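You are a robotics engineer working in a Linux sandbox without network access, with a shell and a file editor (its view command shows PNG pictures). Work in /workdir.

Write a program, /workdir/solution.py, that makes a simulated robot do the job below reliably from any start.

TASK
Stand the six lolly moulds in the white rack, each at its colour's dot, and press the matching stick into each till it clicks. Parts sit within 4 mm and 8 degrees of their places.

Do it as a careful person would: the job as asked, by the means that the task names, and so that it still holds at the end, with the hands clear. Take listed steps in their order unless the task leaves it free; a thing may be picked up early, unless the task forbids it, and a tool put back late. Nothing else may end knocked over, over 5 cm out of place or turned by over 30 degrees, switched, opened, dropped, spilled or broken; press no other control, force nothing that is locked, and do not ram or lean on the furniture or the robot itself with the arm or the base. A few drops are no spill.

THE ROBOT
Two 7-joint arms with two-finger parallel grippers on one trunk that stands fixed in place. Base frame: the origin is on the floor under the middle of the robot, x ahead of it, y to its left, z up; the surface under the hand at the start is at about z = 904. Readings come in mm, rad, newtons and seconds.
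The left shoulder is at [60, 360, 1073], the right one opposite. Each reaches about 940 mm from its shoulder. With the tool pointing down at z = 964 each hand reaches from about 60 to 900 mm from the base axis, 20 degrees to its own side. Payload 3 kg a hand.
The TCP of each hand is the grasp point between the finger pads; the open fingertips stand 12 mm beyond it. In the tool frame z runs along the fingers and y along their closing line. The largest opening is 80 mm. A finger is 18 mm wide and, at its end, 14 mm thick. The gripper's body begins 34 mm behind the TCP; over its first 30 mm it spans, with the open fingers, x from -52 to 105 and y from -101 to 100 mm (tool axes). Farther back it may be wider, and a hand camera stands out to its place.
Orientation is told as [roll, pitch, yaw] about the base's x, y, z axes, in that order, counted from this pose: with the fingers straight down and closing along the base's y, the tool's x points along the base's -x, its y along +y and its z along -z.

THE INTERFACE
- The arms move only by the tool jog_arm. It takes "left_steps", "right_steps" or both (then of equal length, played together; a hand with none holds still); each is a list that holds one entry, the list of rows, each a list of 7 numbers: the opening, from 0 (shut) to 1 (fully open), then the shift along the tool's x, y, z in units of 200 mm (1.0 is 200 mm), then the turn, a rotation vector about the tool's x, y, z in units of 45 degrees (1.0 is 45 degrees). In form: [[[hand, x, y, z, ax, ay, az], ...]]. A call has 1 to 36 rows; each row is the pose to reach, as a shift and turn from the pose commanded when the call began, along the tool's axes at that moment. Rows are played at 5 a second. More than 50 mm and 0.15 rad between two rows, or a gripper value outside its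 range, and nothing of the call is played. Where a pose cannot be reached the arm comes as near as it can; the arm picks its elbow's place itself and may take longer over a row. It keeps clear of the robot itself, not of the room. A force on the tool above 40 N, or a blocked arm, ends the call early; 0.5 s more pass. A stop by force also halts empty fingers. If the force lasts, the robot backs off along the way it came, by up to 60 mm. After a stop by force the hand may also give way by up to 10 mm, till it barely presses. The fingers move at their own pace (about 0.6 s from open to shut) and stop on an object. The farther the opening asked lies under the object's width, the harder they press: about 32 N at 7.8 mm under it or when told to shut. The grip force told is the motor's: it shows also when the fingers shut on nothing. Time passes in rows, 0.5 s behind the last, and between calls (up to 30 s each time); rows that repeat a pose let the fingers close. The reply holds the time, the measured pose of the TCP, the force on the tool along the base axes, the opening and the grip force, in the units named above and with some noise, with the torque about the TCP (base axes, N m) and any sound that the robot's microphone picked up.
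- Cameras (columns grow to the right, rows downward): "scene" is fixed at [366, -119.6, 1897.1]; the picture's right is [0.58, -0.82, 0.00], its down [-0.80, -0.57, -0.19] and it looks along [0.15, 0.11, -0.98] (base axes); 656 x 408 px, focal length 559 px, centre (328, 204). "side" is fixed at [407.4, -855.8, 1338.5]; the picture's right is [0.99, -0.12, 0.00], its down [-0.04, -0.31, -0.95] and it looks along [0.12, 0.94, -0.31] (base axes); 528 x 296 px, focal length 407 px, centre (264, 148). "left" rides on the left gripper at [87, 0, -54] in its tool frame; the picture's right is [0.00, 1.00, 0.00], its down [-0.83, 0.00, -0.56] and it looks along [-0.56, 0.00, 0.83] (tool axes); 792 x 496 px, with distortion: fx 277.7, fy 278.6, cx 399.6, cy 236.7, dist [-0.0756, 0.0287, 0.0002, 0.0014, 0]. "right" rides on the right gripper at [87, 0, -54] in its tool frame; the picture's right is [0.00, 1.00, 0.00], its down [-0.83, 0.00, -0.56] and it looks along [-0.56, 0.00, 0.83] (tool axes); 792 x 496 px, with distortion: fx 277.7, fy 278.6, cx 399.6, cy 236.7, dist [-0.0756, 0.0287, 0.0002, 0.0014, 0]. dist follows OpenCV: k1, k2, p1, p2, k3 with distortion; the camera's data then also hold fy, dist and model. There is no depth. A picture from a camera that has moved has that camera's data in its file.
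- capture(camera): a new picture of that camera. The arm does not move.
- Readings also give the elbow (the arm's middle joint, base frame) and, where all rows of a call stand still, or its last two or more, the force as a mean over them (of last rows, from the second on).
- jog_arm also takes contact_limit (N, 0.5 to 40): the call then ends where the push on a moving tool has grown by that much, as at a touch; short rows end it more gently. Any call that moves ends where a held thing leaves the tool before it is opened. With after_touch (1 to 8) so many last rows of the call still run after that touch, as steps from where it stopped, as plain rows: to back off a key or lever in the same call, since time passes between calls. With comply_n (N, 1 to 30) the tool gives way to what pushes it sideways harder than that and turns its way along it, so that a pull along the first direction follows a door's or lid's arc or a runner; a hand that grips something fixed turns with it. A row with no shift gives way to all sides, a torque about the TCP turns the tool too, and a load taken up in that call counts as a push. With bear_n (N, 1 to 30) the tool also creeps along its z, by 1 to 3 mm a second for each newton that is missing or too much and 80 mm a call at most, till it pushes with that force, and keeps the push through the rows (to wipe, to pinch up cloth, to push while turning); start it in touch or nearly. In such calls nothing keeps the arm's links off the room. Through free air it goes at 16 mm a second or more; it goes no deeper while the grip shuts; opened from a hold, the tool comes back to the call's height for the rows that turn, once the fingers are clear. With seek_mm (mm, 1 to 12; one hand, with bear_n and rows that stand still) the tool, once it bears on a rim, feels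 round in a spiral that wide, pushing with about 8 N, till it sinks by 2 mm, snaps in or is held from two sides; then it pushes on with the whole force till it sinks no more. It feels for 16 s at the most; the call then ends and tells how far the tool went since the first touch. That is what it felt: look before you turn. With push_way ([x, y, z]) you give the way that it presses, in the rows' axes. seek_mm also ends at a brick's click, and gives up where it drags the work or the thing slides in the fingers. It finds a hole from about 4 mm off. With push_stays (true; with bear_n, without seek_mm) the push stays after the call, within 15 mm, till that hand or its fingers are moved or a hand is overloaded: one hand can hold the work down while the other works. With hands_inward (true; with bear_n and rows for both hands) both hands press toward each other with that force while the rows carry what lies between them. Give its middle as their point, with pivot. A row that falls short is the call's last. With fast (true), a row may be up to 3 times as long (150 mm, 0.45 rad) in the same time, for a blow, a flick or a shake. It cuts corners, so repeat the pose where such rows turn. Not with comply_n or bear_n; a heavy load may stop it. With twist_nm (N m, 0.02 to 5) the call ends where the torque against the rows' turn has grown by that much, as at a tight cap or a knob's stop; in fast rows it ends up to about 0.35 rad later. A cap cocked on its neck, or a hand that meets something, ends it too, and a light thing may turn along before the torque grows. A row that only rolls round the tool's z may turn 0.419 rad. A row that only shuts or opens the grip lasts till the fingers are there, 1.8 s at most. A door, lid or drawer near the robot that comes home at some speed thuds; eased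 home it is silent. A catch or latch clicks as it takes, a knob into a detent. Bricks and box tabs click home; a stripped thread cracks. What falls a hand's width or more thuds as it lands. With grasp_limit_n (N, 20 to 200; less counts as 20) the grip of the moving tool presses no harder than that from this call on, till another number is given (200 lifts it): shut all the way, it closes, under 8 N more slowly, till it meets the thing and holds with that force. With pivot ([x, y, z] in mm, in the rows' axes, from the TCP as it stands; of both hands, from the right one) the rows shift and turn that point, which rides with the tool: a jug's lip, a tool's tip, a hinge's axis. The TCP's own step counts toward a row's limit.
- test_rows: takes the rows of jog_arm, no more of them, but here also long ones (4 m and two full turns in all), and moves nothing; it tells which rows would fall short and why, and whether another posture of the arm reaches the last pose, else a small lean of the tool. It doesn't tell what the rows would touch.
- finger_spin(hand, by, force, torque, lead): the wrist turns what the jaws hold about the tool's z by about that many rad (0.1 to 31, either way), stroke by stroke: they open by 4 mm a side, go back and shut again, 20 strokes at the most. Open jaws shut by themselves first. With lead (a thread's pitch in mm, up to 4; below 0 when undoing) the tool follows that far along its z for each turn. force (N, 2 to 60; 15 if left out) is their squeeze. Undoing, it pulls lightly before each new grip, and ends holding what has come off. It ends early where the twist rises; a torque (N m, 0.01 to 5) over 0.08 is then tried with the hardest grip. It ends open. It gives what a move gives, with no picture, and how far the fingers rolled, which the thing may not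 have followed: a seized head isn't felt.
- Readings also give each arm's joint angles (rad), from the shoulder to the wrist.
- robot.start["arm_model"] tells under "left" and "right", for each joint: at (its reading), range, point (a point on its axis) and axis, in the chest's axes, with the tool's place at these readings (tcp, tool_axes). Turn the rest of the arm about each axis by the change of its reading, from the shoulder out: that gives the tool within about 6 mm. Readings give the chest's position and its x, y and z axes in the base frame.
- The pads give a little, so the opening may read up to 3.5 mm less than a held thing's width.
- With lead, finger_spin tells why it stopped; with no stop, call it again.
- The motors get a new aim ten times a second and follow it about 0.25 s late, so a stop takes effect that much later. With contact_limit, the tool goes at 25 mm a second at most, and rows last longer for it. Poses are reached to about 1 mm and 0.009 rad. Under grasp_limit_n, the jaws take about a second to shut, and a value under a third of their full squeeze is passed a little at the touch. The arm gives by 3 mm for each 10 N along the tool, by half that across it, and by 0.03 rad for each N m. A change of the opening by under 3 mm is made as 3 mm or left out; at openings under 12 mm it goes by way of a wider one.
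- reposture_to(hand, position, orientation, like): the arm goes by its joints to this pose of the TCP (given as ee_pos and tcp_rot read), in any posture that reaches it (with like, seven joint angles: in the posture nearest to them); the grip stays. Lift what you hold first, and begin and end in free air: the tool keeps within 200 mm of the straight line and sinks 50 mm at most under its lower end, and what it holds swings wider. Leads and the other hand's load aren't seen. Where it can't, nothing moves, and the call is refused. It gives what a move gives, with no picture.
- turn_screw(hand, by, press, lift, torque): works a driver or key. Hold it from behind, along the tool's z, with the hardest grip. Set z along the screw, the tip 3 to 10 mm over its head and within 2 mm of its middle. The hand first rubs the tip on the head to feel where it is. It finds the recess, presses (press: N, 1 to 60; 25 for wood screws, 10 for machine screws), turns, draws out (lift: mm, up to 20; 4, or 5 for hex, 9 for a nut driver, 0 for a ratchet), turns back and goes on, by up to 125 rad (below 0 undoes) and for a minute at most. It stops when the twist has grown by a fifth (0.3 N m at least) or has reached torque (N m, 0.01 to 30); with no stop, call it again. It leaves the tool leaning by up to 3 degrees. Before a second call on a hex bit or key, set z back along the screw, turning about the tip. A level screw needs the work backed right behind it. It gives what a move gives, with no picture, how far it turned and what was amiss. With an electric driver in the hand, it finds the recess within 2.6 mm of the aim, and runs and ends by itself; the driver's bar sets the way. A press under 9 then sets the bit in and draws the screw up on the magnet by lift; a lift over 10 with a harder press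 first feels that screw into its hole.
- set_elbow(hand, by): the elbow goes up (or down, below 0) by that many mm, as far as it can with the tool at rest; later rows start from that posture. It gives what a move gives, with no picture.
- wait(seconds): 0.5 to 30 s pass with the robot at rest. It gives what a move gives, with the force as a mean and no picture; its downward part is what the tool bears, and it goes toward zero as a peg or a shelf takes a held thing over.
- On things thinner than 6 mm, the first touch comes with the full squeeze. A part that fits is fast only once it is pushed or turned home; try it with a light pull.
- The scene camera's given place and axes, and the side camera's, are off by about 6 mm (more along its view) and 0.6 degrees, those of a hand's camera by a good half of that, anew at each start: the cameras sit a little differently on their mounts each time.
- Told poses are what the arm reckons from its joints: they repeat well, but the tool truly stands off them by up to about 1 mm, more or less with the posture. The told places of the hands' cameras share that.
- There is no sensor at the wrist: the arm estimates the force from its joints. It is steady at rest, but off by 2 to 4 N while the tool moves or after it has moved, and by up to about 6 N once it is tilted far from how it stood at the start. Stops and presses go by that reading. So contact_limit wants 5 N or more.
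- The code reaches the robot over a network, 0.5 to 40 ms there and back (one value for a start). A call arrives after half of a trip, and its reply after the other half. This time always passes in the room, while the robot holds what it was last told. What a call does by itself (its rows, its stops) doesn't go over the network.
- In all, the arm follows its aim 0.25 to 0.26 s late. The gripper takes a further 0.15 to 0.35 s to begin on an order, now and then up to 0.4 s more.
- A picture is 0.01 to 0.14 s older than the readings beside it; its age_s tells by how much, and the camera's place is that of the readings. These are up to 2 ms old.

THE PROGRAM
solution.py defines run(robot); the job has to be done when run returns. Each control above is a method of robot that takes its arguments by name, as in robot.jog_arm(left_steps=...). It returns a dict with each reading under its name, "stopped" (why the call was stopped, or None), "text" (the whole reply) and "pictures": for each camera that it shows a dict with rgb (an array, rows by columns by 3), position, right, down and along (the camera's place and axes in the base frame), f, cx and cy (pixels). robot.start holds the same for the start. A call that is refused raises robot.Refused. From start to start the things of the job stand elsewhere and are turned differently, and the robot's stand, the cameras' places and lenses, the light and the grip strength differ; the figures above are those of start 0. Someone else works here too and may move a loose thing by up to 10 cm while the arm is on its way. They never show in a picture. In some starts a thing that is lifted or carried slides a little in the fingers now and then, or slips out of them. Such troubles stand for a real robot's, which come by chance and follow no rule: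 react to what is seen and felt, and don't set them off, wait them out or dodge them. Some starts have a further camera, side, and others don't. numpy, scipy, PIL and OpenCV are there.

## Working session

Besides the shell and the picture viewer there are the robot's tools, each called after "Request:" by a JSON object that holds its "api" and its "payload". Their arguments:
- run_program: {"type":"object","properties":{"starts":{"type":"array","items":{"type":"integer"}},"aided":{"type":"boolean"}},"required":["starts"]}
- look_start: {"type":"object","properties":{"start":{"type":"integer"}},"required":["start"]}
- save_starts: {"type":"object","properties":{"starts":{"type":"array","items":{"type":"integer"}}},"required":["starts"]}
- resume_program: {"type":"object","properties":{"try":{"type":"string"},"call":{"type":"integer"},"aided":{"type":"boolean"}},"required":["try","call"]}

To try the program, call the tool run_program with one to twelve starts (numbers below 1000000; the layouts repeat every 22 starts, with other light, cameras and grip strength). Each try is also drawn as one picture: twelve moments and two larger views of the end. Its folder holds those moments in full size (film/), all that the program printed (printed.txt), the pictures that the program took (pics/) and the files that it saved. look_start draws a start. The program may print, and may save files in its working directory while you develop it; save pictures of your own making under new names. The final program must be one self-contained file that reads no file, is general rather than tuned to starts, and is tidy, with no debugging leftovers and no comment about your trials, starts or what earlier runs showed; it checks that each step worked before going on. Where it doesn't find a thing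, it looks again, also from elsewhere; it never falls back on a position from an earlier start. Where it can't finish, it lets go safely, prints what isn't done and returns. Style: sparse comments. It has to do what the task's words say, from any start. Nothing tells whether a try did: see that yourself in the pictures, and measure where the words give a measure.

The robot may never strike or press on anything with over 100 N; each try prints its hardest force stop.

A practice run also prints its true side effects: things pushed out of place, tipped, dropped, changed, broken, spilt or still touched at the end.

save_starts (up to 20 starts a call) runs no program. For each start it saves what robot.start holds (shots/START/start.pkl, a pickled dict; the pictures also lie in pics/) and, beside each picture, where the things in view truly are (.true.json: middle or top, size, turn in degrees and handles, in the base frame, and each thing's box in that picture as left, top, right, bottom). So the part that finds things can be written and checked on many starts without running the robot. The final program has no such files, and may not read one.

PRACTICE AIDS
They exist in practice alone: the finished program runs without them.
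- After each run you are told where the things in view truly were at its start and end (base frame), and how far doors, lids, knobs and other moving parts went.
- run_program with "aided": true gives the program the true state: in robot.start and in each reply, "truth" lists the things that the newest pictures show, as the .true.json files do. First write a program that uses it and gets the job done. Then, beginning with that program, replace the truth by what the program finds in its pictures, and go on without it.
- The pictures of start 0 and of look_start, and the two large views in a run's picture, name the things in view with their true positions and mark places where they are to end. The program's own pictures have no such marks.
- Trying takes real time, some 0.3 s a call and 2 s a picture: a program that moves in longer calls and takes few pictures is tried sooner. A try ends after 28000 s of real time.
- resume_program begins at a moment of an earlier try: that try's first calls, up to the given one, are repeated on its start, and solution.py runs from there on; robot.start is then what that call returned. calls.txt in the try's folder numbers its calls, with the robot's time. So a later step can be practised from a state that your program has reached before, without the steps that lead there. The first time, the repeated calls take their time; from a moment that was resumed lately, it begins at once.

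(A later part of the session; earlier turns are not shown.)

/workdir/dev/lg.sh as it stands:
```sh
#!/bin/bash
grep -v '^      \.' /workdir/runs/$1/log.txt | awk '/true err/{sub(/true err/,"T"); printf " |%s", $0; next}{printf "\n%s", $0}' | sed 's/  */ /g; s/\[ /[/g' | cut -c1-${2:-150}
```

```bash
cd /workdir; cat src/g_job.py
```

```text
# ---------------------------------------------------------------- the job

SURVEY = np.array([(60, 148, 212, 0, 0, -1.57), (95, 90, 205, 0, 0, 0),
                   (-25, 105, 215, 0, 0, 0.95), (-190, 130, 250, 0, 0.3, 0)])
UNSEEN = boxes((-380, 260, -340, 340, 0, 150))
ROUNDS, TRIES = 40, 14
# Where a part's foot may be instead (mm across and along the fingers' closing line), likeliest first.
FEELS = ((0, 0), (-3.5, 0), (3.5, 0), (0, 2.5), (0, -2.5), (-7, 0), (7, 0))
Load = collections.namedtuple('Load', 'part hand hold width')


def other(hand):
    return HANDS[hand == 'left']


def carried(load, margin=0.0):
    return gripper(load.width) + load.part.shape.solids.at(inv(load.hold)).grown(margin)


class Job:
    def __init__(self, robot):
        self.body, self.scene, self.load = Body(robot), None, None
        self.spots = SURVEY

    def planner(self, scene=None):
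        return Planner(scene or self.scene, self.body.arms, self.body.random)

    def world(self, hand, without=None):
        robot = self.body.solids(other(hand)) + self.body.arms[hand].keep_off
        return robot + self.scene.surfaces() + self.scene.obstacles(without)

    @contextlib.contextmanager
    def risking(self, tool):
        """If this goes wrong, later plans shun the tool pose."""
        self.scene.snags.append(tool)
        yield
        self.scene.snags.pop()

    def go(self, hand, poses, solids, world, speed=1.0, opening=None):
        """Move to the first pose, if there is a free way and the arm can go on through the others."""
        arm = self.body.arms[hand]
        self.body.straighten(hand, solids, world)
        way = self.body.route(hand, self.body.joints(hand), poses[0], solids, world)
        if way is None:
            return False
        joints, strain = arm.track(way[1], poses[None])
        if not np.isfinite(strain).all() or arm.solids(joints).clearance(world, 0).min() < -5:
            note(self, '  refused', strain.max(), arm.solids(joints).clearance(world, 0).min())  #D
            return False
        self.body.follow(hand, way[0], speed, opening)
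        return True

    def park(self, hand):
        home = self.body.arms[hand].home
        away = apart(self.body.tool(hand), home)[0] > 20
        if away and not self.go(hand, home[None], gripper(80), self.world(hand), opening=80):
            raise Trouble('the %s hand has no free way back' % hand)

    # ---- looking

    def find_kitchen(self):
        body = self.body
        rack = find_rack([body.view(name, picture) for name, picture in body.state['pictures'].items()])
        crowd = boxes((420, 1000, -900, 900, 0, COUNTER_HEIGHT + 225),
                      (620, 1000, -900, 900, COUNTER_HEIGHT + 500, 3000))
        for hand, offset in itertools.product(HANDS * 2, ((130, -330), (130, -500), (0, 0))):
            if rack is None:
                goal = shifted(body.arms[hand].home, (offset[0], offset[1] * body.arms[hand].side, 0))
                with contextlib.suppress(Trouble):
                    self.go(hand, goal[None], gripper(80), crowd + body.solids(other(hand)))
                rack = find_rack([body.look(hand), body.look('scene')])
        self.scene = None if rack is None else Scene(rack)

    def look_round(self, hand, spots):
        """Pictures from above the counter, each taken as near its spot as the arm gets."""
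        arm, views = self.body.arms[hand], []
        world = self.world(hand)
        if gripper(80).at(self.body.tool(hand)).clearance(UNSEEN.at(self.scene.kitchen), 9) > 8:
            world = world + UNSEEN.at(self.scene.kitchen)
        for spot in spots:
            T = self.scene.kitchen @ from_swing(spot * np.tile((1, arm.side), 3))
            goals = shifted(T, np.outer(np.arange(0, 200, 15), unit((arm.points[0] - T[:3, 3]) * (1, 1, 0))))
            joints, strain = arm.reach(goals, arm.rest)
            room = np.minimum(gripper(80).at(goals).clearance(world, 20), arm.solids(joints).clearance(world, 20))
            goals = goals[(strain < 0.8) & (room > 8)][:2]
            if any(self.go(hand, goal[None], gripper(80), world, opening=80) for goal in goals):
                views.append(self.body.look(hand))
        return views

    def survey(self):
        """Look at everything with both hands, each time from other spots, and bring the scene up to date."""
        scene, spots = self.scene, self.spots
        self.spots = SURVEY + self.body.random.uniform(-1, 1, SURVEY.shape) * (25, 20, 0, 0, 0, 0.2)
        self.park('right')
        views = self.look_round('left', spots)
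        self.park('left')
        views.append(self.body.look('scene'))
        views += self.look_round('right', spots[::-1])
        if scene.slots is None:
            scene.study_rack(views)
        elif not scene.follow_rack(views):
            rack = find_rack(views)
            if rack is None or not scene.follow_rack(views, rack, (12, 8, 5, 3, 1.5, 1)):
                raise Trouble('the rack is not to be seen')
        if scene.slots is None:
            raise Trouble('the dots cannot be told apart')
        scene.locate(views)
        for part in scene.parts:
            part.tries += 3 * (part.T is None)
        note(self, 'survey', scene.rack[:3, 3], [p.name for p in scene.parts if p.T is None])  #D
        keep(self, 'survey', views)  #D

    def check(self, part, view):
        """See that the rack and the other parts are still where they were."""
        scene = self.scene
        keep(self, 'check', [view], part, part.T)  #D
        if not scene.follow_rack([view]):
            raise Trouble('the rack has moved')
        for neighbour in scene.parts:
            if neighbour is part or neighbour.T is None or neighbour.doubted:
                continue
            if scene.missing(neighbour, [view]):
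                neighbour.doubted = True
                raise Trouble('the %s has moved' % neighbour.name)

    def look_at_load(self, play=0.0):
        """Correct the hold by a picture; `play` (rad) is how far the part may have turned as the fingers shut."""
        part, hand, hold, _ = self.load
        view = self.body.look(hand)
        fit = self.scene.in_hand(part, view.tool @ inv(hold), view, play)
        note(self, '  hand %.2f %d' % fit[1:], offset(inv(hold), inv(view.tool) @ fit.T))  #D
        keep(self, 'hand', [view], part, fit.T)  #D
        if fit.agreement < (0.3 if part.tries < 2 else 0.2):
            raise Trouble('the %s does not show in the hand' % part.name)
        self.load, part.T = self.load._replace(hold=inv(fit.T) @ view.tool), fit.T
        try:
            self.check(part, view)
        finally:
            part.T = None

    # ---- handling

    def approach(self, part, picks):
        """Bring a hand over the part for the best pick that it can get to."""
        for pick in picks[:10]:
            hand = pick.hand
            self.park(other(hand))
            world = self.world(hand)
            height = clear_height(pick.tool, pick.slant, gripper(pick.opening), world)
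            way = withdrawn(pick.tool, np.array([height, 14, 0]), pick.slant)
            self.scene.snags.append(pick.tool)
            if self.go(hand, way, gripper(pick.opening) + fingers(self.body.gap(hand)), world, opening=pick.opening):
                self.scene.snags.pop()
                note(self, 'take', part.name, hand, 'cost %.1f' % pick.cost, desc(pick.tool), *((pick.hold[:3, 3], 'w', pick.width) if isinstance(pick, Pick) else ('DRAG', pick.shift)), 'op %.0f' % pick.opening)  #D
                return pick
        raise Trouble('there is no free way to the %s' % part.name)

    def sight(self, part, picks):
        """Approach and look closely; gives the corrected pick if the part lies much as expected."""
        pick, planned = self.approach(part, picks), part.T
        view = self.body.look(pick.hand)
        fit = self.scene.measure(part, view)
        note(self, '  hover %.2f %d' % fit[1:], offset(part.T, fit.T))  #D
        keep(self, 'hover', [view], part, fit.T)  #D
        if fit.agreement > (0.35 if part.tries < 2 else 0.2):
            part.T = fit.T
        elif fit.seen > 25:
            raise Trouble('the %s is not where it was' % part.name)
        self.check(part, view)
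        distance, angle = apart(planned, part.T)
        return pick._replace(tool=part.T @ inv(planned) @ pick.tool) if distance < 5 and angle < 0.1 else None

    def drag(self, part, drags):
        """Draw a part that the fingers can't get round into the open."""
        part.tries += 1 if drags else 4
        body, drag = self.body, self.sight(part, drags)
        if drag is None:
            return
        hand, steps = drag.hand, int(norm(drag.shift) // 40) + 1
        self.scene.snags.append(drag.tool)
        if body.descend(hand, raised(drag.tool, -6), 5, drag.slant) > 11:
            raise Trouble('the fingers met something on the way to the %s' % part.name)
        for _ in range(steps):
            body.aims[hand] = tool = body.tool(hand)
            stroke = shifted(tool, np.linspace(0, drag.shift / steps, 9))
            if body.play(hand, stroke, bear_n=6, push_way=(-tool[2, :3]).tolist()):
                break
            part.T = shifted(part.T, drag.shift / steps)
            note(self, '  dragged', body.tool(hand)[:3, 3], body.state[hand + '_wrist_force'])  #D
            keep(self, 'drag', [body.look(hand)], part, part.T)  #D
            if body.tool(hand)[2, 3] < drag.tool[2, 3] - 7:
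                break
        body.aims[hand] = body.tool(hand)
        body.rise(hand, clear_height(body.aims[hand], drag.slant, gripper(0), self.world(hand)), drag.slant)

    def take(self, part, picks):
        """Grip and lift the part; a stick that already stands in its mould is pressed home instead."""
        body, scene = self.body, self.scene
        pick = self.sight(part, picks) or self.sight(part, self.planner().picks(part, 30))
        if pick is None:
            raise Trouble('the %s is hard to make out' % part.name)
        hand, tool, sunk = pick.hand, pick.tool, part.shape is STICK and scene.in_place(part, 3)
        with self.risking(tool):
            if body.descend(hand, tool, 8, pick.slant) > 4:
                raise Trouble('the fingers met something on the way to the %s' % part.name)
            if body.state['stopped']:
                body.aims[hand] = raised(body.tool(hand), 1)
            body.grip(hand, 0)
            note(self, '  gap', body.gap(hand))  #D
            if body.gap(hand) < max(1.5, pick.width - 8):
                raise Trouble('the fingers missed the %s' % part.name)
            if scene.socketed(part) and not sunk and body.creep(hand, raised(tool, 20)[None], 7) < -5:
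                body.play(hand, tool[None])
                raise Trouble('the %s jams' % part.name)
        steady = apart(part.T @ pick.hold, tool)[1] < 0.02 and part.shape.ups(part.T)[:, 2].max() > np.cos(0.06)
        seat = raised(tool, (scene.goal(part) - part.T)[2, 3])
        self.load, part.T = Load(part, hand, pick.hold, pick.width), None
        part.clicked = sunk and self.press(hand, seat) < 3
        if part.clicked:
            return self.let_go(scene.goal(part))
        body.rise(hand, clear_height(body.aims[hand], pick.slant, carried(self.load, 4), self.world(hand)), pick.slant)
        self.look_at_load(0.0 if steady else 0.08)

    def bring(self, to_goal):
        """Carry the load to above a place for it; gives the part's pose at that place and whether it is its goal."""
        (part, hand, hold, _), solids = self.load, carried(self.load, 4)
        world, puts = self.world(hand), self.planner().puts(*self.load, to_goal)[:12]
        for from_higher in (False, True):
            if from_higher:
                self.go(hand, raised(self.body.aims[hand], 130)[None], solids, world, 0.7)
            for put in puts:
                heights = np.array([clear_height(put.tool, 0, solids, world), 14, 0])
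                if self.go(hand, raised(put.tool, heights), solids, world, 0.7):
                    note(self, '  put', 'goal' if put.final else 'stop', 'cost %.1f' % put.cost, desc(put.tool), (put.tool @ inv(hold))[:3, 3], from_higher)  #D
                    return put.tool @ inv(hold), put.final
        part.detours.append(hold)
        raise Trouble('there is no free way with the %s' % part.name)

    def press(self, hand, seat):
        """Push down to the seat and a little beyond, until it clicks; gives the height left to go."""
        self.body.clicked = False
        for heights, force in (((19, 14, 10, 7, 4, 2, 0, -2, -4), 28), ((-5, -6.5, -8, -10, -12, -14, -16), 20)):
            heights = np.minimum(heights, (self.body.aims[hand] - seat)[2, 3])
            self.body.creep(hand, raised(seat, np.unique(heights)[::-1]), force)
            left = (self.body.tool(hand) - seat)[2, 3]
            note(self, '  press %.1f' % left, self.body.state[hand + '_wrist_force'], self.body.clicked)  #D
            if self.body.clicked or self.body.state['stopped'] or self.body.push(hand) > 22:
                break
        return left

    def insert(self, place):
        """Put the load into its slot or its mould, feeling for the opening if it lands on the rim."""
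        body, (part, hand, hold, _) = self.body, self.load
        lever, hop = hold[2, 3] - part.shape.corners[:, 2].min(), 0
        for across, along in FEELS:
            seat = place @ hold @ pose((0, along, 0), turn(-across / lever * EY))
            if part.shape is MOULD:
                left, hop = body.descend(hand, raised(seat, -12), 7, hop=hop) - 12, 5
                note(self, '  lowered %.1f' % left, across, along, body.state[hand + '_wrist_force'])  #D
                if left < 20:
                    return left > -9
            elif body.descend(hand, raised(seat, 25), 8, hop=hop) > 3:
                hop = 5
            else:
                left, hop = self.press(hand, seat), 20
                if body.clicked or left < 3:
                    return body.clicked or left > -9
        return False

    def let_go(self, place):
        body, (part, hand, _, width) = self.body, self.load
        if body.push(hand) > 6:
            body.play(hand, raised(body.tool(hand), 0.5)[None])
        body.grip(hand, max(width, body.gap(hand)) + SPARE)
        self.load, part.T = None, place
        body.rise(hand, clear_height(body.aims[hand], 0, gripper(body.opening[hand]), self.world(hand)), speed=0.5)
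        part.clicked |= part.shape is STICK and body.clicked and self.scene.in_place(part)

    def put(self, to_goal):
        """Put the load at its goal if that is wanted and the hold allows it, else on the free counter."""
        body, scene, (part, hand) = self.body, self.scene, self.load[:2]
        for attempt in range(4):
            place, final = self.bring(to_goal)
            rack, planned = scene.rack, self.load.hold
            self.look_at_load()
            distance, angle = apart(planned, self.load.hold)
            if (distance > 5 or angle > 0.12) and attempt < 3:
                continue
            above = body.aims[hand][2, 3]
            if final:
                place = scene.rack @ inv(rack) @ place
                if self.insert(place):
                    self.let_go(place)
                    if not scene.done(part):
                        raise Trouble('the %s did not click' % part.name)
                    return
                scene.snags.append(place @ self.load.hold)
                to_goal = False
            elif body.descend(hand, raised(place @ self.load.hold, -4), 7) < 14:
                part.detours.append(self.load.hold)
                return self.let_go(place)
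            body.rise(hand, above - body.aims[hand][2, 3])
        raise Trouble('the %s would not go down' % part.name)

    def ready(self, part):
        """Moulds come first; a stick's turn comes when no mould is left to try."""
        return part.shape is MOULD or (self.scene.in_place(self.scene.partner(part))
                                       and not any(p.shape is MOULD for p in self.waiting(lost=True)))

    def waiting(self, lost=False):
        return [part for part in self.scene.parts
                if not self.scene.done(part) and part.tries < TRIES and (lost or part.T is not None)]

    def advance(self, part, picks):
        """Take the part to its goal, or to the free counter if its turn has not come."""
        while picks and part.tries < TRIES:
            part.tries += 1
            self.take(part, picks)
            if self.load:
                self.put(self.ready(part))
            picks = self.ready(part) and not self.scene.in_place(part) and self.planner().picks(part, 10)

    def prospects(self, part):
        """The picks for a part now, and those once the others are in the rack."""
        later = copy.deepcopy(self.scene, {id(thing): thing for thing in (MOULD, STICK, part)})
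        for p in later.parts:
            if p is not part and (p.shape is MOULD or part.shape is STICK):
                p.T = later.goal(p)
        planner = self.planner(later)
        picks, planner.scene = planner.picks(part, 20), self.scene
        return planner.picks(part, 20), picks

    def easiest(self):
        """The next part and its picks; the search widens only while nothing easy turns up."""
        planner, parts = self.planner(), list(filter(self.ready, self.waiting()))
        upright = [part for part in parts if part.T[2, 2] > 0.97]
        for effort, some, most in ((0, upright, 6), (5, parts, 18), (40, parts, np.inf)):
            picks, part = min(((planner.picks(part, effort), part) for part in some),
                              key=lambda option: cheapest(option[0]), default=([], None))
            if cheapest(picks) < most:
                return part, picks
        return None

    def work(self):
        """First clear away what the filled rack would shut in; then go from the easiest part to the hardest."""
        for part in self.waiting():
            if part.T[2, 2] < 0.97 and apply(inv(self.scene.rack), part.T[:3, 3])[0] > -165:
                now, later = self.prospects(part)
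                note(self, 'pressing?', part.name, '%.1f %.1f' % (cheapest(now), cheapest(later)))  #D
                drags = not now and not later and part.tries < 5 and self.planner().drags(part)
                if drags:
                    return self.drag(part, drags)
                if cheapest(now) + 2 < cheapest(later):
                    self.advance(part, now)
        for part, picks in iter(self.easiest, None):
            self.advance(part, picks)
        for part in filter(self.ready, self.waiting()):
            self.drag(part, self.planner().drags(part))

    def holding(self, hand):
        if self.load and self.load.hand == hand:
            self.body.grip(hand, 0)
            return self.body.gap(hand) > 1.5
        return False

    def recover(self):
        """Get the hands empty and clear of everything."""
        body = self.body
        for hand in HANDS:
            if self.holding(hand):
                with contextlib.suppress(Trouble):
                    body.rise(hand, clear_height(body.aims[hand], 0, carried(self.load, 4), self.world(hand)))
                    self.bring(False)
            if self.holding(hand):
                body.descend(hand, raised(body.aims[hand], COUNTER_HEIGHT - body.aims[hand][2, 3]), 7)
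                self.let_go(None)
            elif gripper(body.gap(hand)).at(body.aims[hand]).clearance(self.world(hand), 20) < 15:
                body.grip(hand, max(body.opening[hand], body.gap(hand) + 6))
                body.rise(hand, clear_height(body.aims[hand], 1, gripper(body.opening[hand]), self.world(hand)), 1)
        self.load = None


def run(robot):
    job, troubled = Job(robot), False
    job.find_kitchen()
    if job.scene is None:
        return print('Not done: the rack was not found.')
    for _ in range(ROUNDS):
        try:
            if troubled:
                job.recover()
            troubled = False
            job.survey()
            if not any(map(job.ready, job.waiting(lost=True))):
                break
            job.work()
        except Trouble as trouble:
            troubled = True
            print('Looking again, since %s.' % trouble)
            note(job, 'TROUBLE', trouble)  #D
            if DEBUG_STOP(job): break  #D
    if troubled:
        with contextlib.suppress(Trouble):
            job.recover()
    for hand in HANDS:
        with contextlib.suppress(Trouble):
            job.park(hand)
    undone = [part.name for part in job.scene.parts if not job.scene.done(part)]
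    print('Not done: %s.' % ', '.join(undone) if undone else 'All six moulds stand in the rack with their sticks in.')
    finish(job)  #D
```

```bash
cd /workdir; bash dev/lg.sh 029_start1017 200; ls runs/029_start1017 runs/029_start1017/film
```

```text
31 survey [704.2 -144.2 914.8] []
31 pressing? orange mould 10.8 10.8
31 pressing? yellow mould inf inf
65 take yellow mould right cost 127.6 tilt 38 yaw 90 DRAG [-6.5 -24.1 -0. ] op 0
65 hover 0.85 69 [-0.2 0.2 0. -0. -0. 0.1] | T [-0.2 0.5 1. ] tilt 88/88
72 dragged [857.9 32.4 940. ] [3.9, 1.6, 4.2] | T [-2.7 -0.6 1. ] tilt 88/87
105 survey [702.7 -145.4 914.8] []
105 pressing? orange mould 10.9 10.7
105 pressing? yellow mould inf 40.6
105 pressing? purple mould 7.9 6.7
105 pressing? red stick 12.7 13.5
142 take blue mould right cost 2.5 tilt 15 yaw -89 [0. 0. 30.] w 23.0 op 35
142 hover 0.70 94 [-0. 0.5 -0.1 0.3 -0. -0.8] | T [-0.2 0.3 0.5] tilt 0/0
146 gap 21.9
149 hand 0.65 132 [-0.7 -0.1 0.4 -0. 0.1 0. ] | T [-0.3 0.2 -0.6] tilt 1/0
158 put goal cost 0.1 tilt 15 yaw 90 [703.5 -226. 961.7] False
158 hand 0.73 131 [-0.1 0.2 -0. -0. -0.1 0.1] | T [0.4 1.3 -0.6] tilt 0/1
162 lowered -0.9 0 0 [1.3, 0.3, -0.7]
197 take purple mould right cost 7.8 tilt 32 yaw -179 [14.4 0. -13.5] w 23.0 op 36
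197 hover 0.77 116 [-0.7 -0.1 0.6 -0. 0.2 -0.1] | T [1. 0.7 1.3] tilt 88/88
201 gap 18.9
202 hand 0.69 132 [0.1 0.2 0.6 0. -0.7 -0.9] | T [0.5 -0.5 -0. ] tilt 89/88
212 put stop cost 4.7 tilt 33 yaw 129 [415.3 -63.9 922.8] False
212 hand 0.80 132 [-0.1 -0.1 0.4 -0. 0.1 0.1] | T [-0.2 0.5 -0.6] tilt 88/87
225 take purple mould right cost 1.4 tilt 28 yaw 130 [0. 0. 30.] w 23.0 op 35
225 hover 0.84 101 [0.7 1.2 -0.2 0.2 0.3 0.1] | T [-1. 1.3 0.6] tilt 88/88
229 gap 21.9
230 hand 0.62 101 [0.2 -0.1 -1. 0. 0.1 -0. ] | T [-0.1 0.4 0.8] tilt 89/88
240 put goal cost 1.2 tilt 60 yaw -90 [703.4 -279.8 961.6] False
240 hand 0.81 99 [-0.3 0. 0.1 -0. 0. 0. ] | T [-0.2 0.1 0.3] tilt 0/1
245 lowered -0.3 0 0 [-1.0, -1.9, 1.4]
277 take red mould right cost 8.5 tilt 5 yaw 89 [20.1 0. 34.5] w 23.0 op 34
277 hover 0.60 103 [0.6 0.7 -0.1 -0.1 -0. 0. ] | T [0.1 0.9 0.3] tilt 0/0
281 gap 22.2
285 hand 0.70 185 [-0.4 -0.4 0.6 0. 0.2 -0.3] | T [0.2 1.3 0.2] tilt 0/0
287 put goal cost 0.0 tilt 6 yaw 89 [702.6 -10.2 961.9] False
287 hand 0.77 182 [0.2 0.4 -0.1 -0.4 0.1 0.1] | T [0.5 1.2 0.3] tilt 0/0
291 lowered -0.7 0 0 [1.0, -1.5, 0.8]
311 take green mould right cost 3.6 tilt 15 yaw -179 [0. 0. 30.] w 39.0 op 51
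311 hover 0.69 111 [-0.2 0.4 -0. -0.1 0.1 -1.2] | T [-1.2 0. 0.4] tilt 0/0
315 gap 38.1
318 hand 0.70 168 [-0.6 0.1 1.2 0. 0.8 0. ] | T [-1.1 0.9 -0.5] tilt 0/0
327 put stop cost 3.1 tilt 14 yaw 100 [415.3 -63.9 944.7] False
327 hand 0.80 168 [-0.1 0.1 0. -0. -0. 0. ] | T [-0. 1.9 -0.9] tilt 0/0
340 take green mould right cost 0.0 tilt 0 yaw 10 [0. 0. 30.] w 23.0 op 35
340 hover 0.85 119 [-0.1 -1. -0.1 -0. 0.2 0.5] | T [0.2 1.1 0.6] tilt 0/0
344 gap 21.9
345 hand 0.73 154 [-0.2 -0. 0.5 0. 0.3 0. ] | T [0.4 0.6 -0.5] tilt 0/0
350 put goal cost 0.0 tilt 0 yaw 90 [702.6 -172.2 961.7] False
350 hand 0.79 153 [-0.1 0.1 0.1 0.1 0.2 0.1] | T [0.1 1.4 0.1] tilt 0/0
355 lowered -0.8 0 0 [0.2, -0.9, 0.1]
370 take orange mould right cost 11.0 tilt 33 yaw 74 [13.3 0. 20.4] w 23.0 op 47
370 hover 0.89 113 [0.5 -0.5 -0. 0. -0.2 -0.3] | T [0.1 0.7 0.2] tilt 88/88
374 gap 21.3
376 hand 0.82 136 [3.4 -0.4 -0.8 0. 0.9 0.9] | T [-0.1 0.2 0.7] tilt 90/89
386 put stop cost 5.8 tilt 30 yaw 1 [430.2 -143.9 922.7] False
386 hand 0.67 136 [-0.1 0.1 0.2 0.2 0.2 -0.2] | T [-0.2 0.8 0.1] tilt 88/88
405 take orange mould left cost 2.8 tilt 58 yaw 180 [12. 0. 30.] w 23.0 op 35
405 hover 0.88 91 [1. -0.7 0.1 -0. 0.1 -0. ] | T [1.2 0.4 0.8] tilt 88/88
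409 gap 22.2
410 hand 0.81 123 [-0.2 -0.1 -0.3 0.1 -0. -0. ] | T [0.2 -0.1 0.2] tilt 88/88
410 refused 0.0 -5.168631399550634
418 put goal cost 1.0 tilt 30 yaw -90 [702.5 -64. 961.9] True
418 hand 0.76 123 [-0.2 -0.1 0.1 0.1 -0.1 -0. ] | T [-0.2 -0.9 0.8] tilt 0/1
423 lowered 0.2 0 0 [1.6, 0.1, 2.7]
448 take yellow mould right cost 39.2 tilt 31 yaw 34 [0. -15.2 -39.2] w 39.0 op 66
448 hover 0.79 45 [0.2 -0. -0.1 0.1 0. -0.4] | T [1.2 1.2 0.9] tilt 88/88
452 gap 0.0
452 TROUBLE the fingers missed the yellow mould
489 survey [702.9 -145.4 914.8] []
489 pressing? yellow mould inf inf
489 pressing? red stick 13.3 13.8
489 TROUBLE there is no free way to the yellow mould
552 survey [703. -144.8 914.8] []
552 pressing? yellow mould inf inf
552 pressing? red stick 13.5 13.9
552 TROUBLE there is no free way to the yellow mould
614 survey [702.8 -144.9 914.8] []
614 pressing? yellow mould inf inf
614 pressing? red stick 13.4 14.0
614 TROUBLE there is no free way to the yellow mould
679 survey [703. -145.1 914.8] []
679 pressing? red stick 13.2 13.8
695 take blue stick right cost 0.0 tilt 0 yaw 90 [0. 0. 28.] w 12.0 op 24
695 hover 0.83 74 [-0.2 -0. 0.1 -0.2 0. -0.2] | T [-0.1 1.8 0.6] tilt 0/0
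699 gap 11.4
702 hand 0.85 84 [0.1 -0.1 0. -0. 0.1 0. ] | T [0.5 1.3 -0.2] tilt 0/0
704 put goal cost 0.0 tilt 0 yaw 90 [702.4 -226.8 998.7] False
704 hand 0.79 77 [0.2 0. -0. -0.2 0. -0.1] | T [0.3 0.4 -0.2] tilt 0/0
710 press -0.9 [-0.9, 0.2, 7.2] True
715 take purple stick right cost 0.0 tilt 0 yaw 92 [0. 0. 36.] w 12.0 op 24
715 hover 0.86 73 [0.3 -0.8 -0. -0.1 -0. -2.2] | T [0.6 0.6 0.6] tilt 0/0
718 gap 11.4
721 hand 0.81 84 [-0. -0. 0.2 -0. -0.1 0.1] | T [0.6 0.4 0.5] tilt 0/0
724 put goal cost 0.0 tilt 0 yaw 90 [703.3 -281.6 998.6] False
724 hand 0.77 77 [-0.1 -0. 0.2 -0.1 -0. 0.1] | T [0.4 1.4 -0.6] tilt 0/0
729 press -0.7 [-2.0, -1.0, 6.6] True
735 take green stick right cost 0.0 tilt 0 yaw 89 [0. 0. 28.] w 12.0 op 24
735 hover 0.81 74 [-0.5 0.4 0.1 -0.2 -0.3 0.6] | T [0.1 1.7 0.8] tilt 0/0
739 gap 11.4
742 hand 0.78 85 [0.6 -0.2 1.2 0.2 0. -0. ] | T [-0.1 1.2 -0.4] tilt 0/1
744 put goal cost 0.0 tilt 0 yaw 90 [701.8 -173.6 998.7] False
744 hand 0.82 78 [-0.1 0. -0. 0. 0. 0.1] | T [0.4 0.7 0.2] tilt 0/0
749 press -1.1 [-0.1, -1.1, 7.1] True
767 take orange stick left cost 8.4 tilt 20 yaw -142 [0. -2.7 -35.8] w 10.6 op 23
767 hover 0.70 150 [-0.7 -0.8 -0. -0.1 0.1 -0.3] | T [-0.4 0.5 1.7] tilt 102/102
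771 gap 10.2
772 hand 0.66 167 [-0.5 0. 1.6 0.1 0.1 -0.1] | T [0.4 -0.1 0.2] tilt 102/101
778 put stop cost 5.9 tilt 20 yaw -90 [430.2 -143.9 920.4] False
778 hand 0.67 166 [-0.1 -0. 0.1 -0. 0.2 -0. ] | T [0.7 0.2 0.4] tilt 102/101
788 take orange stick left cost 2.8 tilt 27 yaw -90 [0. -7. 27.] w 18.0 op 30
788 hover 0.58 89 [-0.8 0.4 -0.4 -0.1 -0. -0.3] | T [0.4 0.5 1. ] tilt 102/102
792 gap 18.0
794 hand 0.45 35 [0.2 0. 0.6 -0. 0.1 0. ] | T [0.2 0.8 0.4] tilt 102/101
801 put goal cost 1.7 tilt 75 yaw -180 [703.1 -64.9 998.9] False
801 hand 0.46 21 [-1. -0. -1.2 0. 0.1 -0. ] | T [-0.1 0.2 1.3] tilt 0/0
806 press 0.5 [0.8, -1.3, 11.6] True
825 take red stick right cost 12.3 tilt 14 yaw 0 [-1.6 -21.5 5.3] w 3.9 op 16
825 hover 0.73 65 [-1.4 -0.4 -0.1 0. 0. -0.3] | T [-1.2 0.5 1.2] tilt 102/102
828 gap 3.9
830 hand 0.76 147 [-1.2 0.6 1.8 -2. -1.5 1. ] | T [0.8 0.5 -0.3] tilt 102/102
835 put stop cost 6.7 tilt 14 yaw 1 [430.2 -143.9 920.4] False
835 hand 0.78 147 [-0.2 -0.1 0.1 0.2 0. -0.2] | T [0.3 0.5 -0.8] tilt 102/102
849 take red stick left cost 3.6 tilt 27 yaw -90 [0. -7. 27.] w 18.0 op 30
849 hover 0.75 85 [-0.9 -2. -0.4 0.4 0.1 1.1] | T [0.2 -0.9 1.1] tilt 102/102
853 gap 17.7
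854 hand 0.53 35 [-0.1 0. 1. -0. 0.5 0. ] | T [1. -1.2 0.6] tilt 101/101
860 put goal cost 2.5 tilt 75 yaw -180 [703.1 -13.2 998.9] False
860 hand 0.51 22 [-0.3 -0. -0.4 0. 0.1 -0. ] | T [1. -0. 0.4] tilt 0/0
865 press -0.8 [0.8, -1.7, 11.4] True
898 survey [703.1 -145.9 914.8] []
runs/029_start1017:
calls.txt
film
film.png
kept.pkl
log.txt
pics
printed.txt
solution.py

runs/029_start1017/film:
00_0s.png
01_20s.png
02_75s.png
03_95s.png
04_154s.png
05_225s.png
06_330s.png
07_413s.png
08_521s.png
09_648s.png
10_781s.png
11_904s.png
```

```bash
cd /workdir; cat src/a_core.py src/b_shapes.py
```

```text
"""Stand six lolly moulds in their rack and press the matching stick into each.

The hand cameras survey the counter, and a model of each part is fitted to the pictures. A planner chooses
holds, with stops on the free counter where a part needs a new one. Each step is checked by sight, touch or
sound; after any trouble the hands are emptied and the survey is repeated.
"""
import collections
import contextlib
import copy
import functools
import itertools

import cv2
import numpy as np
from scipy import ndimage
from scipy.optimize import linear_sum_assignment
from scipy.spatial.transform import Rotation

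HANDS = ('left', 'right')
COLOURS = ('red', 'orange', 'yellow', 'green', 'blue', 'purple')
EX, EY, EZ = np.eye(3)
TOOL_DOWN = np.diag([-1.0, 1.0, -1.0])
HALF_TURN = np.diag([-1.0, -1.0, 1.0, 1.0])


# ---------------------------------------------------------------- poses (4 x 4, mm)

def norm(v):
    return np.linalg.norm(v, axis=-1)


def unit(v):
    v = np.asarray(v, float)
    return v / np.maximum(norm(v), 1e-9)[..., None]


def turn(rotvec):
    rotvec = np.asarray(rotvec, float)
    return Rotation.from_rotvec(rotvec.reshape(-1, 3)).as_matrix().reshape(rotvec.shape[:-1] + (3, 3))


def rotvec(R):
    return Rotation.from_matrix(R.reshape(-1, 3, 3)).as_rotvec().reshape(R.shape[:-2] + (3,))


def pose(p=(0, 0, 0), R=np.eye(3)):
    p, R = np.asarray(p, float), np.asarray(R, float)
    T = np.zeros(np.broadcast_shapes(p.shape[:-1], R.shape[:-2]) + (4, 4))
    T[..., :3, :3], T[..., :3, 3], T[..., 3, 3] = R, p, 1
    return T


def inv(T):
    R = np.swapaxes(T[..., :3, :3], -1, -2)
    return pose(-(R @ T[..., :3, 3:])[..., 0], R)


def apply(T, points):
    return np.asarray(points, float) @ np.swapaxes(T[..., :3, :3], -1, -2) + (
        T[..., None, :3, 3] if np.ndim(points) > 1 else T[..., :3, 3])


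def shifted(T, offset):
    return pose(T[..., :3, 3] + offset, T[..., :3, :3])


def raised(T, height):
    return shifted(T, np.multiply.outer(height, EZ))


def small(x):
    return pose(x[..., :3], turn(x[..., 3:]))


def apart(A, B):
    """Distance (mm) and angle (rad) between poses."""
    D = inv(A) @ B
    return norm(D[..., :3, 3]), norm(rotvec(D[..., :3, :3]))


def blend(A, B, s):
    """Poses at the fractions s of the straight way from A to B."""
    s = np.asarray(s, float)[..., None]
    w = rotvec(B[..., :3, :3] @ np.swapaxes(A[..., :3, :3], -1, -2))
    return pose(A[..., :3, 3] * (1 - s) + B[..., :3, 3] * s, turn(w * s) @ A[..., :3, :3])


def frame(z, x):
    """Axes with the given z and with x as near as possible to the given one."""
    z = unit(z)
    y = unit(np.cross(z, x))
    return np.stack([np.cross(y, z), y, np.broadcast_to(z, y.shape)], -1)


def about(axis, degrees):
    return turn(np.radians(degrees)[..., None] * np.asarray(axis, float))


def grid(*axes):
    return np.stack(np.meshgrid(*axes, indexing='ij'), -1)


# ---------------------------------------------------------------- shapes

class Solids:
    """Boxes with rounded edges; their poses may have leading axes for many cases at once."""

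    def __init__(self, T, half, radius):
        self.T, self.half, self.radius = T, half, radius

    def __add__(self, other):
        cases = np.broadcast_shapes(self.T.shape[:-3], other.T.shape[:-3])
        return Solids(np.concatenate([np.broadcast_to(s.T, cases + s.T.shape[-3:]) for s in (self, other)], -3),
                      np.vstack([self.half, other.half]), np.r_[self.radius, other.radius])

    def at(self, T):
        return Solids(T[..., None, :, :] @ self.T, self.half, self.radius)

    def grown(self, margin):
        return Solids(self.T, self.half, self.radius + margin)

    def bounds(self):
        reach = (np.abs(self.T[..., :3, :3]) * self.half[:, None]).sum(-1) + self.radius[:, None]
        return self.T[..., :3, 3] - reach, self.T[..., :3, 3] + reach

    def clearance(self, fixed, limit):
        """For each case a lower bound of the gap to the fixed solids, up to `limit`."""
        cases = self.T.shape[:-3]
        T = self.T.reshape((-1,) + self.T.shape[-3:])
        low, high = (b.reshape(-1, len(self.half), 3) for b in self.bounds())
        result = np.full(len(T), float(limit))
        for k, (start, end) in enumerate(zip(*fixed.bounds())):
            near = True
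            for axis in (2, 0, 1):
                near = near & (low[..., axis] < end[axis] + limit) & (high[..., axis] > start[axis] - limit)
            case, box = np.nonzero(near)
            if len(case):
                gaps = box_gaps(inv(fixed.T[k]) @ T[case, box], fixed.half[k], self.half[box])
                np.minimum.at(result, case, gaps - fixed.radius[k] - self.radius[box])
        return result.reshape(cases)

    def hide(self, eye, points):
        """Which points lie behind one of the solids, seen from the eye."""
        T, size = inv(self.T), self.half + 0.7 * self.radius[:, None]
        start, hidden = apply(T, eye).T, [np.zeros(0, bool)]
        for first in range(0, len(points), 1000):
            way = (points[first:first + 1000] - eye) @ T[:, :3, :3].transpose(1, 2, 0) + 1e-9
            middle, spread = -start[:, None] / way, size.T[:, None] / np.abs(way)
            enter, leave = (middle - spread).max(0), (middle + spread).min(0)
            hidden.append(((enter < leave) & (enter < 1) & (leave > 0)).any(1))
        return np.concatenate(hidden)

    def distance(self, points):
        out = np.abs(apply(inv(self.T), points)) - self.half[:, None]
        return (norm(np.maximum(out, 0)) + np.minimum(out.max(-1), 0) - self.radius[:, None]).min(0)


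def boxes(*rows):
    """Solids from rows of x0, x1, y0, y1, z0, z1 and, if rounded, the radius."""
    rows = np.array([(*row, 0)[:7] for row in rows], float).reshape(-1, 7)
    low, high, radius = rows[:, 0:6:2], rows[:, 1:6:2], rows[:, 6]
    return Solids(pose((low + high) / 2), np.maximum((high - low) / 2 - radius[:, None], 0), radius)


def box_gaps(T, a, b):
    """Separation of boxes b, at the poses T, from the box a at the origin."""
    R, t = T[:, :3, :3], T[:, :3, 3]
    A = np.abs(R)
    faces = np.stack([np.abs(t) - a - (A * b[:, None]).sum(2),
                      np.abs((t[:, :, None] * R).sum(1)) - b - a @ A])
    gap = np.where(faces.max(-1) > 0, norm(np.maximum(faces, 0)), faces.max(-1)).max(0)
    i, j = [1, 2, 0], [2, 0, 1]
    edges = (np.abs(t[:, j, None] * R[:, i] - t[:, i, None] * R[:, j])
             - a[i, None] * A[:, j] - a[j, None] * A[:, i]
             - b[:, None, i] * A[:, :, j] - b[:, None, j] * A[:, :, i])
    edges = np.where(A < 0.999, edges / np.sqrt(np.maximum(1 - A * A, 1e-6)), -np.inf)
    return np.maximum(gap, edges.max((1, 2)))


def prism(z0, z1, lower, upper, radius):
    """Corners of an upright piece whose ends are rounded rectangles of these sizes."""
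    angles = np.radians(np.arange(4)[:, None] * 90 + np.linspace(0.01, 89.99, 4)).ravel()
    ring = np.c_[np.cos(angles), np.sin(angles)]
    return np.vstack([np.c_[np.sign(ring) * (np.array(size) / 2 - radius) + ring * radius, np.full(16, z)]
                      for z, size in ((z0, lower), (z1, upper))])


def yawed(x, y, degrees):
    return pose((x, y, 0), about(EZ, degrees))


# The rack's frame: origin under its middle, y along the row of slots, x away from the dots.
PITCH, RACK_TOP, DOT_X, SEAT = 54.0, 52.0, -23.0, 7.0
SLOT_Y = (np.arange(6) - 2.5) * PITCH
RACK = boxes((-36, 36, -168, 168, 0, 12), (-34, 22, -168, 168, 0, RACK_TOP))
PLATE = [prism(RACK_TOP - 3, RACK_TOP, (56, 57), (56, 57), 0) + (-6, y, 0) for y in np.linspace(-139.5, 139.5, 6)]
DOTS = [prism(RACK_TOP, RACK_TOP + 0.1, (15, 15), (15, 15), 7.5) + (DOT_X, y, 0) for y in SLOT_Y]

# The board's frame: origin on the counter under its middle, axes as the rack's.
COUNTER_HEIGHT, BOARD_THICKNESS = 904.0, 10.0
RACK_ON_BOARD = pose((4, 0, BOARD_THICKNESS))
BOARD = boxes((-140, 140, -185, 185, 0, BOARD_THICKNESS), (-130, -102, -160, 160, 0, 14))
HOLDERS = boxes((-133, -99, -168, 168, 10, 64), (95, 131, -168, 168, 10, 30))

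# What to keep clear of, in the kitchen's frame: that of the board as it is first seen.
COUNTER = boxes((-600, 400, -1200, 1200, -60, 0))
SCALE = boxes((-110, 110, -85, 85, 0, 18)).at(yawed(-40, -335, -6))
NEIGHBOURS = boxes(
    (-92, 177, 241, 409, -60, 206, 52),                                         # toaster
    (-120, -88, 303, 349, 141, 167, 5), (-103, -88, 282, 309, 23, 50, 4),       # its lever and knob
    (-75, 115, 460, 685, -40, 220, 40),                                         # kettle
    (85, 205, -460, -338, -50, 160, 42), (137, 153, -345, -288, 28, 137, 7),    # jug and handle
    (-150, -40, -560, -450, -30, 100, 30),                                      # mug
    (231, 293, -27, 35, 0, 80, 25),                                             # timer
    (186, 328, -234, -92, -10, 134, 70),                                        # teapot
    (210, 246, -110, -32, 40, 146, 14), (255, 300, -290, -220, 25, 128, 12),    # its spout and handle
    (244, 330, -410, -290, 0, 210),                                             # packet
    (305, 400, -1200, 1200, 0, 900),                                            # wall
    (21, 400, -22, 1200, 522, 1200),                                            # cupboard
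    (159, 400, -1200, -71, 500, 530), (235, 400, -400, -100, 330, 500))         # shelf

# In the tool's frame; a finger's y counts from its pad.
FINGER = boxes((-9, 9, 0, 15, -8, 12), (-10, 10, 0, 21, -19, -6), (-10.5, 10.5, 0, 27, -34, -17))
PAD = prism(-5.4, 8.6, (18, 8), (18, 8), 0) + (0.8, 4.8, 0)
PAD_POINTS = grid(np.linspace(-8, 8, 9), [0], np.linspace(-5, 11, 11)).reshape(-1, 3)
HAND = boxes((-21, 21, -102, 102, -108, -33, 6))
PALM = HAND + boxes((-52, -20, -17, 17, -80, -43, 2), (72, 108, -14, 14, -81, -46, 3), (20, 86, -6, 6, -100, -66),
                    (-45, 45, -45, 45, -215, -105, 28), (-30, 30, -92, 92, -162, -113, 18),
                    (-12, 12, -108, 108, -132, -100, 10))


def fingers(gap):
    side = np.multiply.outer(np.asarray(gap, float) / 2, EY)
    return FINGER.at(pose(side)) + FINGER.at(pose(-side, about(EZ, 180)))


def gripper(gap):
    return fingers(gap) + PALM


SPARE = 12.0
Holds = collections.namedtuple('Holds', 'poses widths costs shares')


def twins(poses):
    """Tool poses in a part's frame, and the same for the part turned by half a turn."""
    return np.stack([poses, HALF_TURN @ poses])


class Shape:
    """A kind of part. Its z runs from the closed end or the blade to the mouth or the handle; x is the wide way."""

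    def __init__(self, name, height, pieces, solids, rests, slabs):
        self.name, self.height, self.pieces, self.solids = name, height, pieces, solids
        self.corners = np.vstack(pieces)
        self.rests = np.array([about(axis, -tilt) for axis, tilt in rests])
        points = np.random.default_rng(0).uniform((-34, -26, -58), (34, 26, 58), (6000, 3))
        distance = solids.distance(points)
        self.core, self.shell = points[distance < 0][:70], points[(distance > 5) & (distance < 10)][:90]
        self.holds = Holds(*map(np.concatenate, zip(*(self.holds_on(*slab) for slab in slabs))))

    def holds_on(self, slab, closing, points, margin, cost):
        """The holds at these points that pinch the slab and keep `margin` off the rest of the part."""
        ways = about(closing, np.arange(0, 360, 15)) @ np.roll(closing, 1)
        poses = pose(grid(*points).reshape(-1, 1, 3), frame(ways, np.cross(closing, ways))).reshape(-1, 4, 4)
        covered = (slab.distance(apply(poses, PAD_POINTS).reshape(-1, 3)) < 0).reshape(len(poses), -1).mean(1)
        width = 2 * abs(slab.half[0] @ closing)
        free = gripper(width + 2 * margin).at(poses).clearance(self.solids, 9) > margin - 0.2
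        good = np.flatnonzero(free & (covered > 0.15))
        poses, widths = poses[good], np.full(len(good), width)
        return poses, widths, cost + 2 * (1 - covered[good]) ** 2, self.overlap(poses, np.eye(3)[None], widths)

    def overlap(self, holds, skews, widths):
        """The share of the worse placed pad that meets the part as the fingers close."""
        pads, ways, shares = PAD_POINTS @ skews.transpose(0, 2, 1), skews[:, None, :, 1], []
        for side in (0.35, -0.35):
            points = apply(holds, pads + ways * ((side * widths[:, None] - pads[..., 1]) / ways[..., 1])[..., None])
            shares.append((self.solids.distance(points.reshape(-1, 3)) < 0).reshape(-1, len(PAD_POINTS)).mean(1))
        return np.minimum(*shares)

    def ups(self, T):
        """The directions that would be straight up if the part at T were at rest on something level."""
        return np.vstack([self.rests[:, 2], self.rests[:, 2] * (-1, -1, 1)]) @ T[:3, :3].T

    def lying(self, rests, step):
        return (about(EZ, np.arange(0, 360, step))[:, None] @ self.rests[rests]).reshape(-1, 3, 3)


MOUTH = prism(39.6, 39.7, (35.1, 19.1), (35.1, 19.1), 1.5)
TUBE, TUBE_LEVELS = boxes((-19.5, 19.5, -11.5, 11.5, -40, 40)), (30, 21, 5, -12, -28)
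MOULD = Shape(
    'mould', SEAT + 40,
    [np.vstack([prism(-39.8, -38.6, (30.4, 14.6), (32.9, 17.1), 3),
                prism(-38.6, 39.7, (32.9, 17.1), (38.7, 22.7), 3)])],
    boxes((-17.5, 17.5, -9.5, 9.5, -40, -13, 2), (-18.5, 18.5, -10.5, 10.5, -17, 17, 2),
          (-19.5, 19.5, -11.5, 11.5, 13, 40, 2)),
    rests=((EX, 88), (EX, 0), (EY, 88), (EX, 180)),
    slabs=((TUBE, EY, ([0], [0], TUBE_LEVELS), 3, 0), (TUBE, EY, ([-12, 12], [0], TUBE_LEVELS), 3, 0.5),
           (TUBE, EX, ([0], [-8.5, 0, 8.5], TUBE_LEVELS), 3, 0.3)))

HANDLE, CAP = boxes((-9, 9, -6, 6, 7, 45)), boxes((-22, 22, -14, 14, 3.4, 7.3))
BLADE, PLUG = boxes((-5.3, 5.3, -1.5, 1.5, -47, -3)), boxes((-15.2, 15.2, -7.8, 7.8, -3.8, 4, 1))
HANDLE_END = [(40 + 7 * np.sin(a), 4 + 14 * np.cos(a)) for a in np.radians([0, 30, 60, 90])]
CAP_BORDER = ([-12, 0, 12], [20.5, 21.5], [5.35]), ([28], [-6, 0, 6], [5.35]), ([-24.5, 24.5], [14, 18], [5.35])
STICK = Shape(
    'stick', SEAT + 77,
    [prism(-46.8, -3, (10.6, 3), (10.6, 3), 1), prism(-3.8, 4, (30.4, 15.6), (30.4, 15.6), 2),
     prism(3.5, 7.3, (43.8, 27.8), (43.8, 27.8), 5),
     np.vstack([prism(6, z, (18, 12), (width, 12), 2) for z, width in HANDLE_END])],
    BLADE + PLUG + CAP + boxes((-9, 9, -6, 6, 4, 47, 3)),
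    rests=((EX, 102), (EX, 0), (EY, 111)),
    slabs=((HANDLE, EY, ([0], [0], [23, 28, 36]), 3, 0), (HANDLE, EY, ([-5, 5], [0], [23, 28]), 3, 0.3),
           (HANDLE, EX, ([0], [-7, -4, 0, 4, 7], [22, 27, 34]), 3, 0.3),
           (BLADE, EX, ([0], [-3, 3], [-22, -36]), 3, 1), (BLADE, EY, ([0], [0], [-22, -38]), 3, 0.8),
           *((CAP, closing, points, 0.5, 1.5) for closing in (EZ, -EZ) for points in CAP_BORDER)))
```

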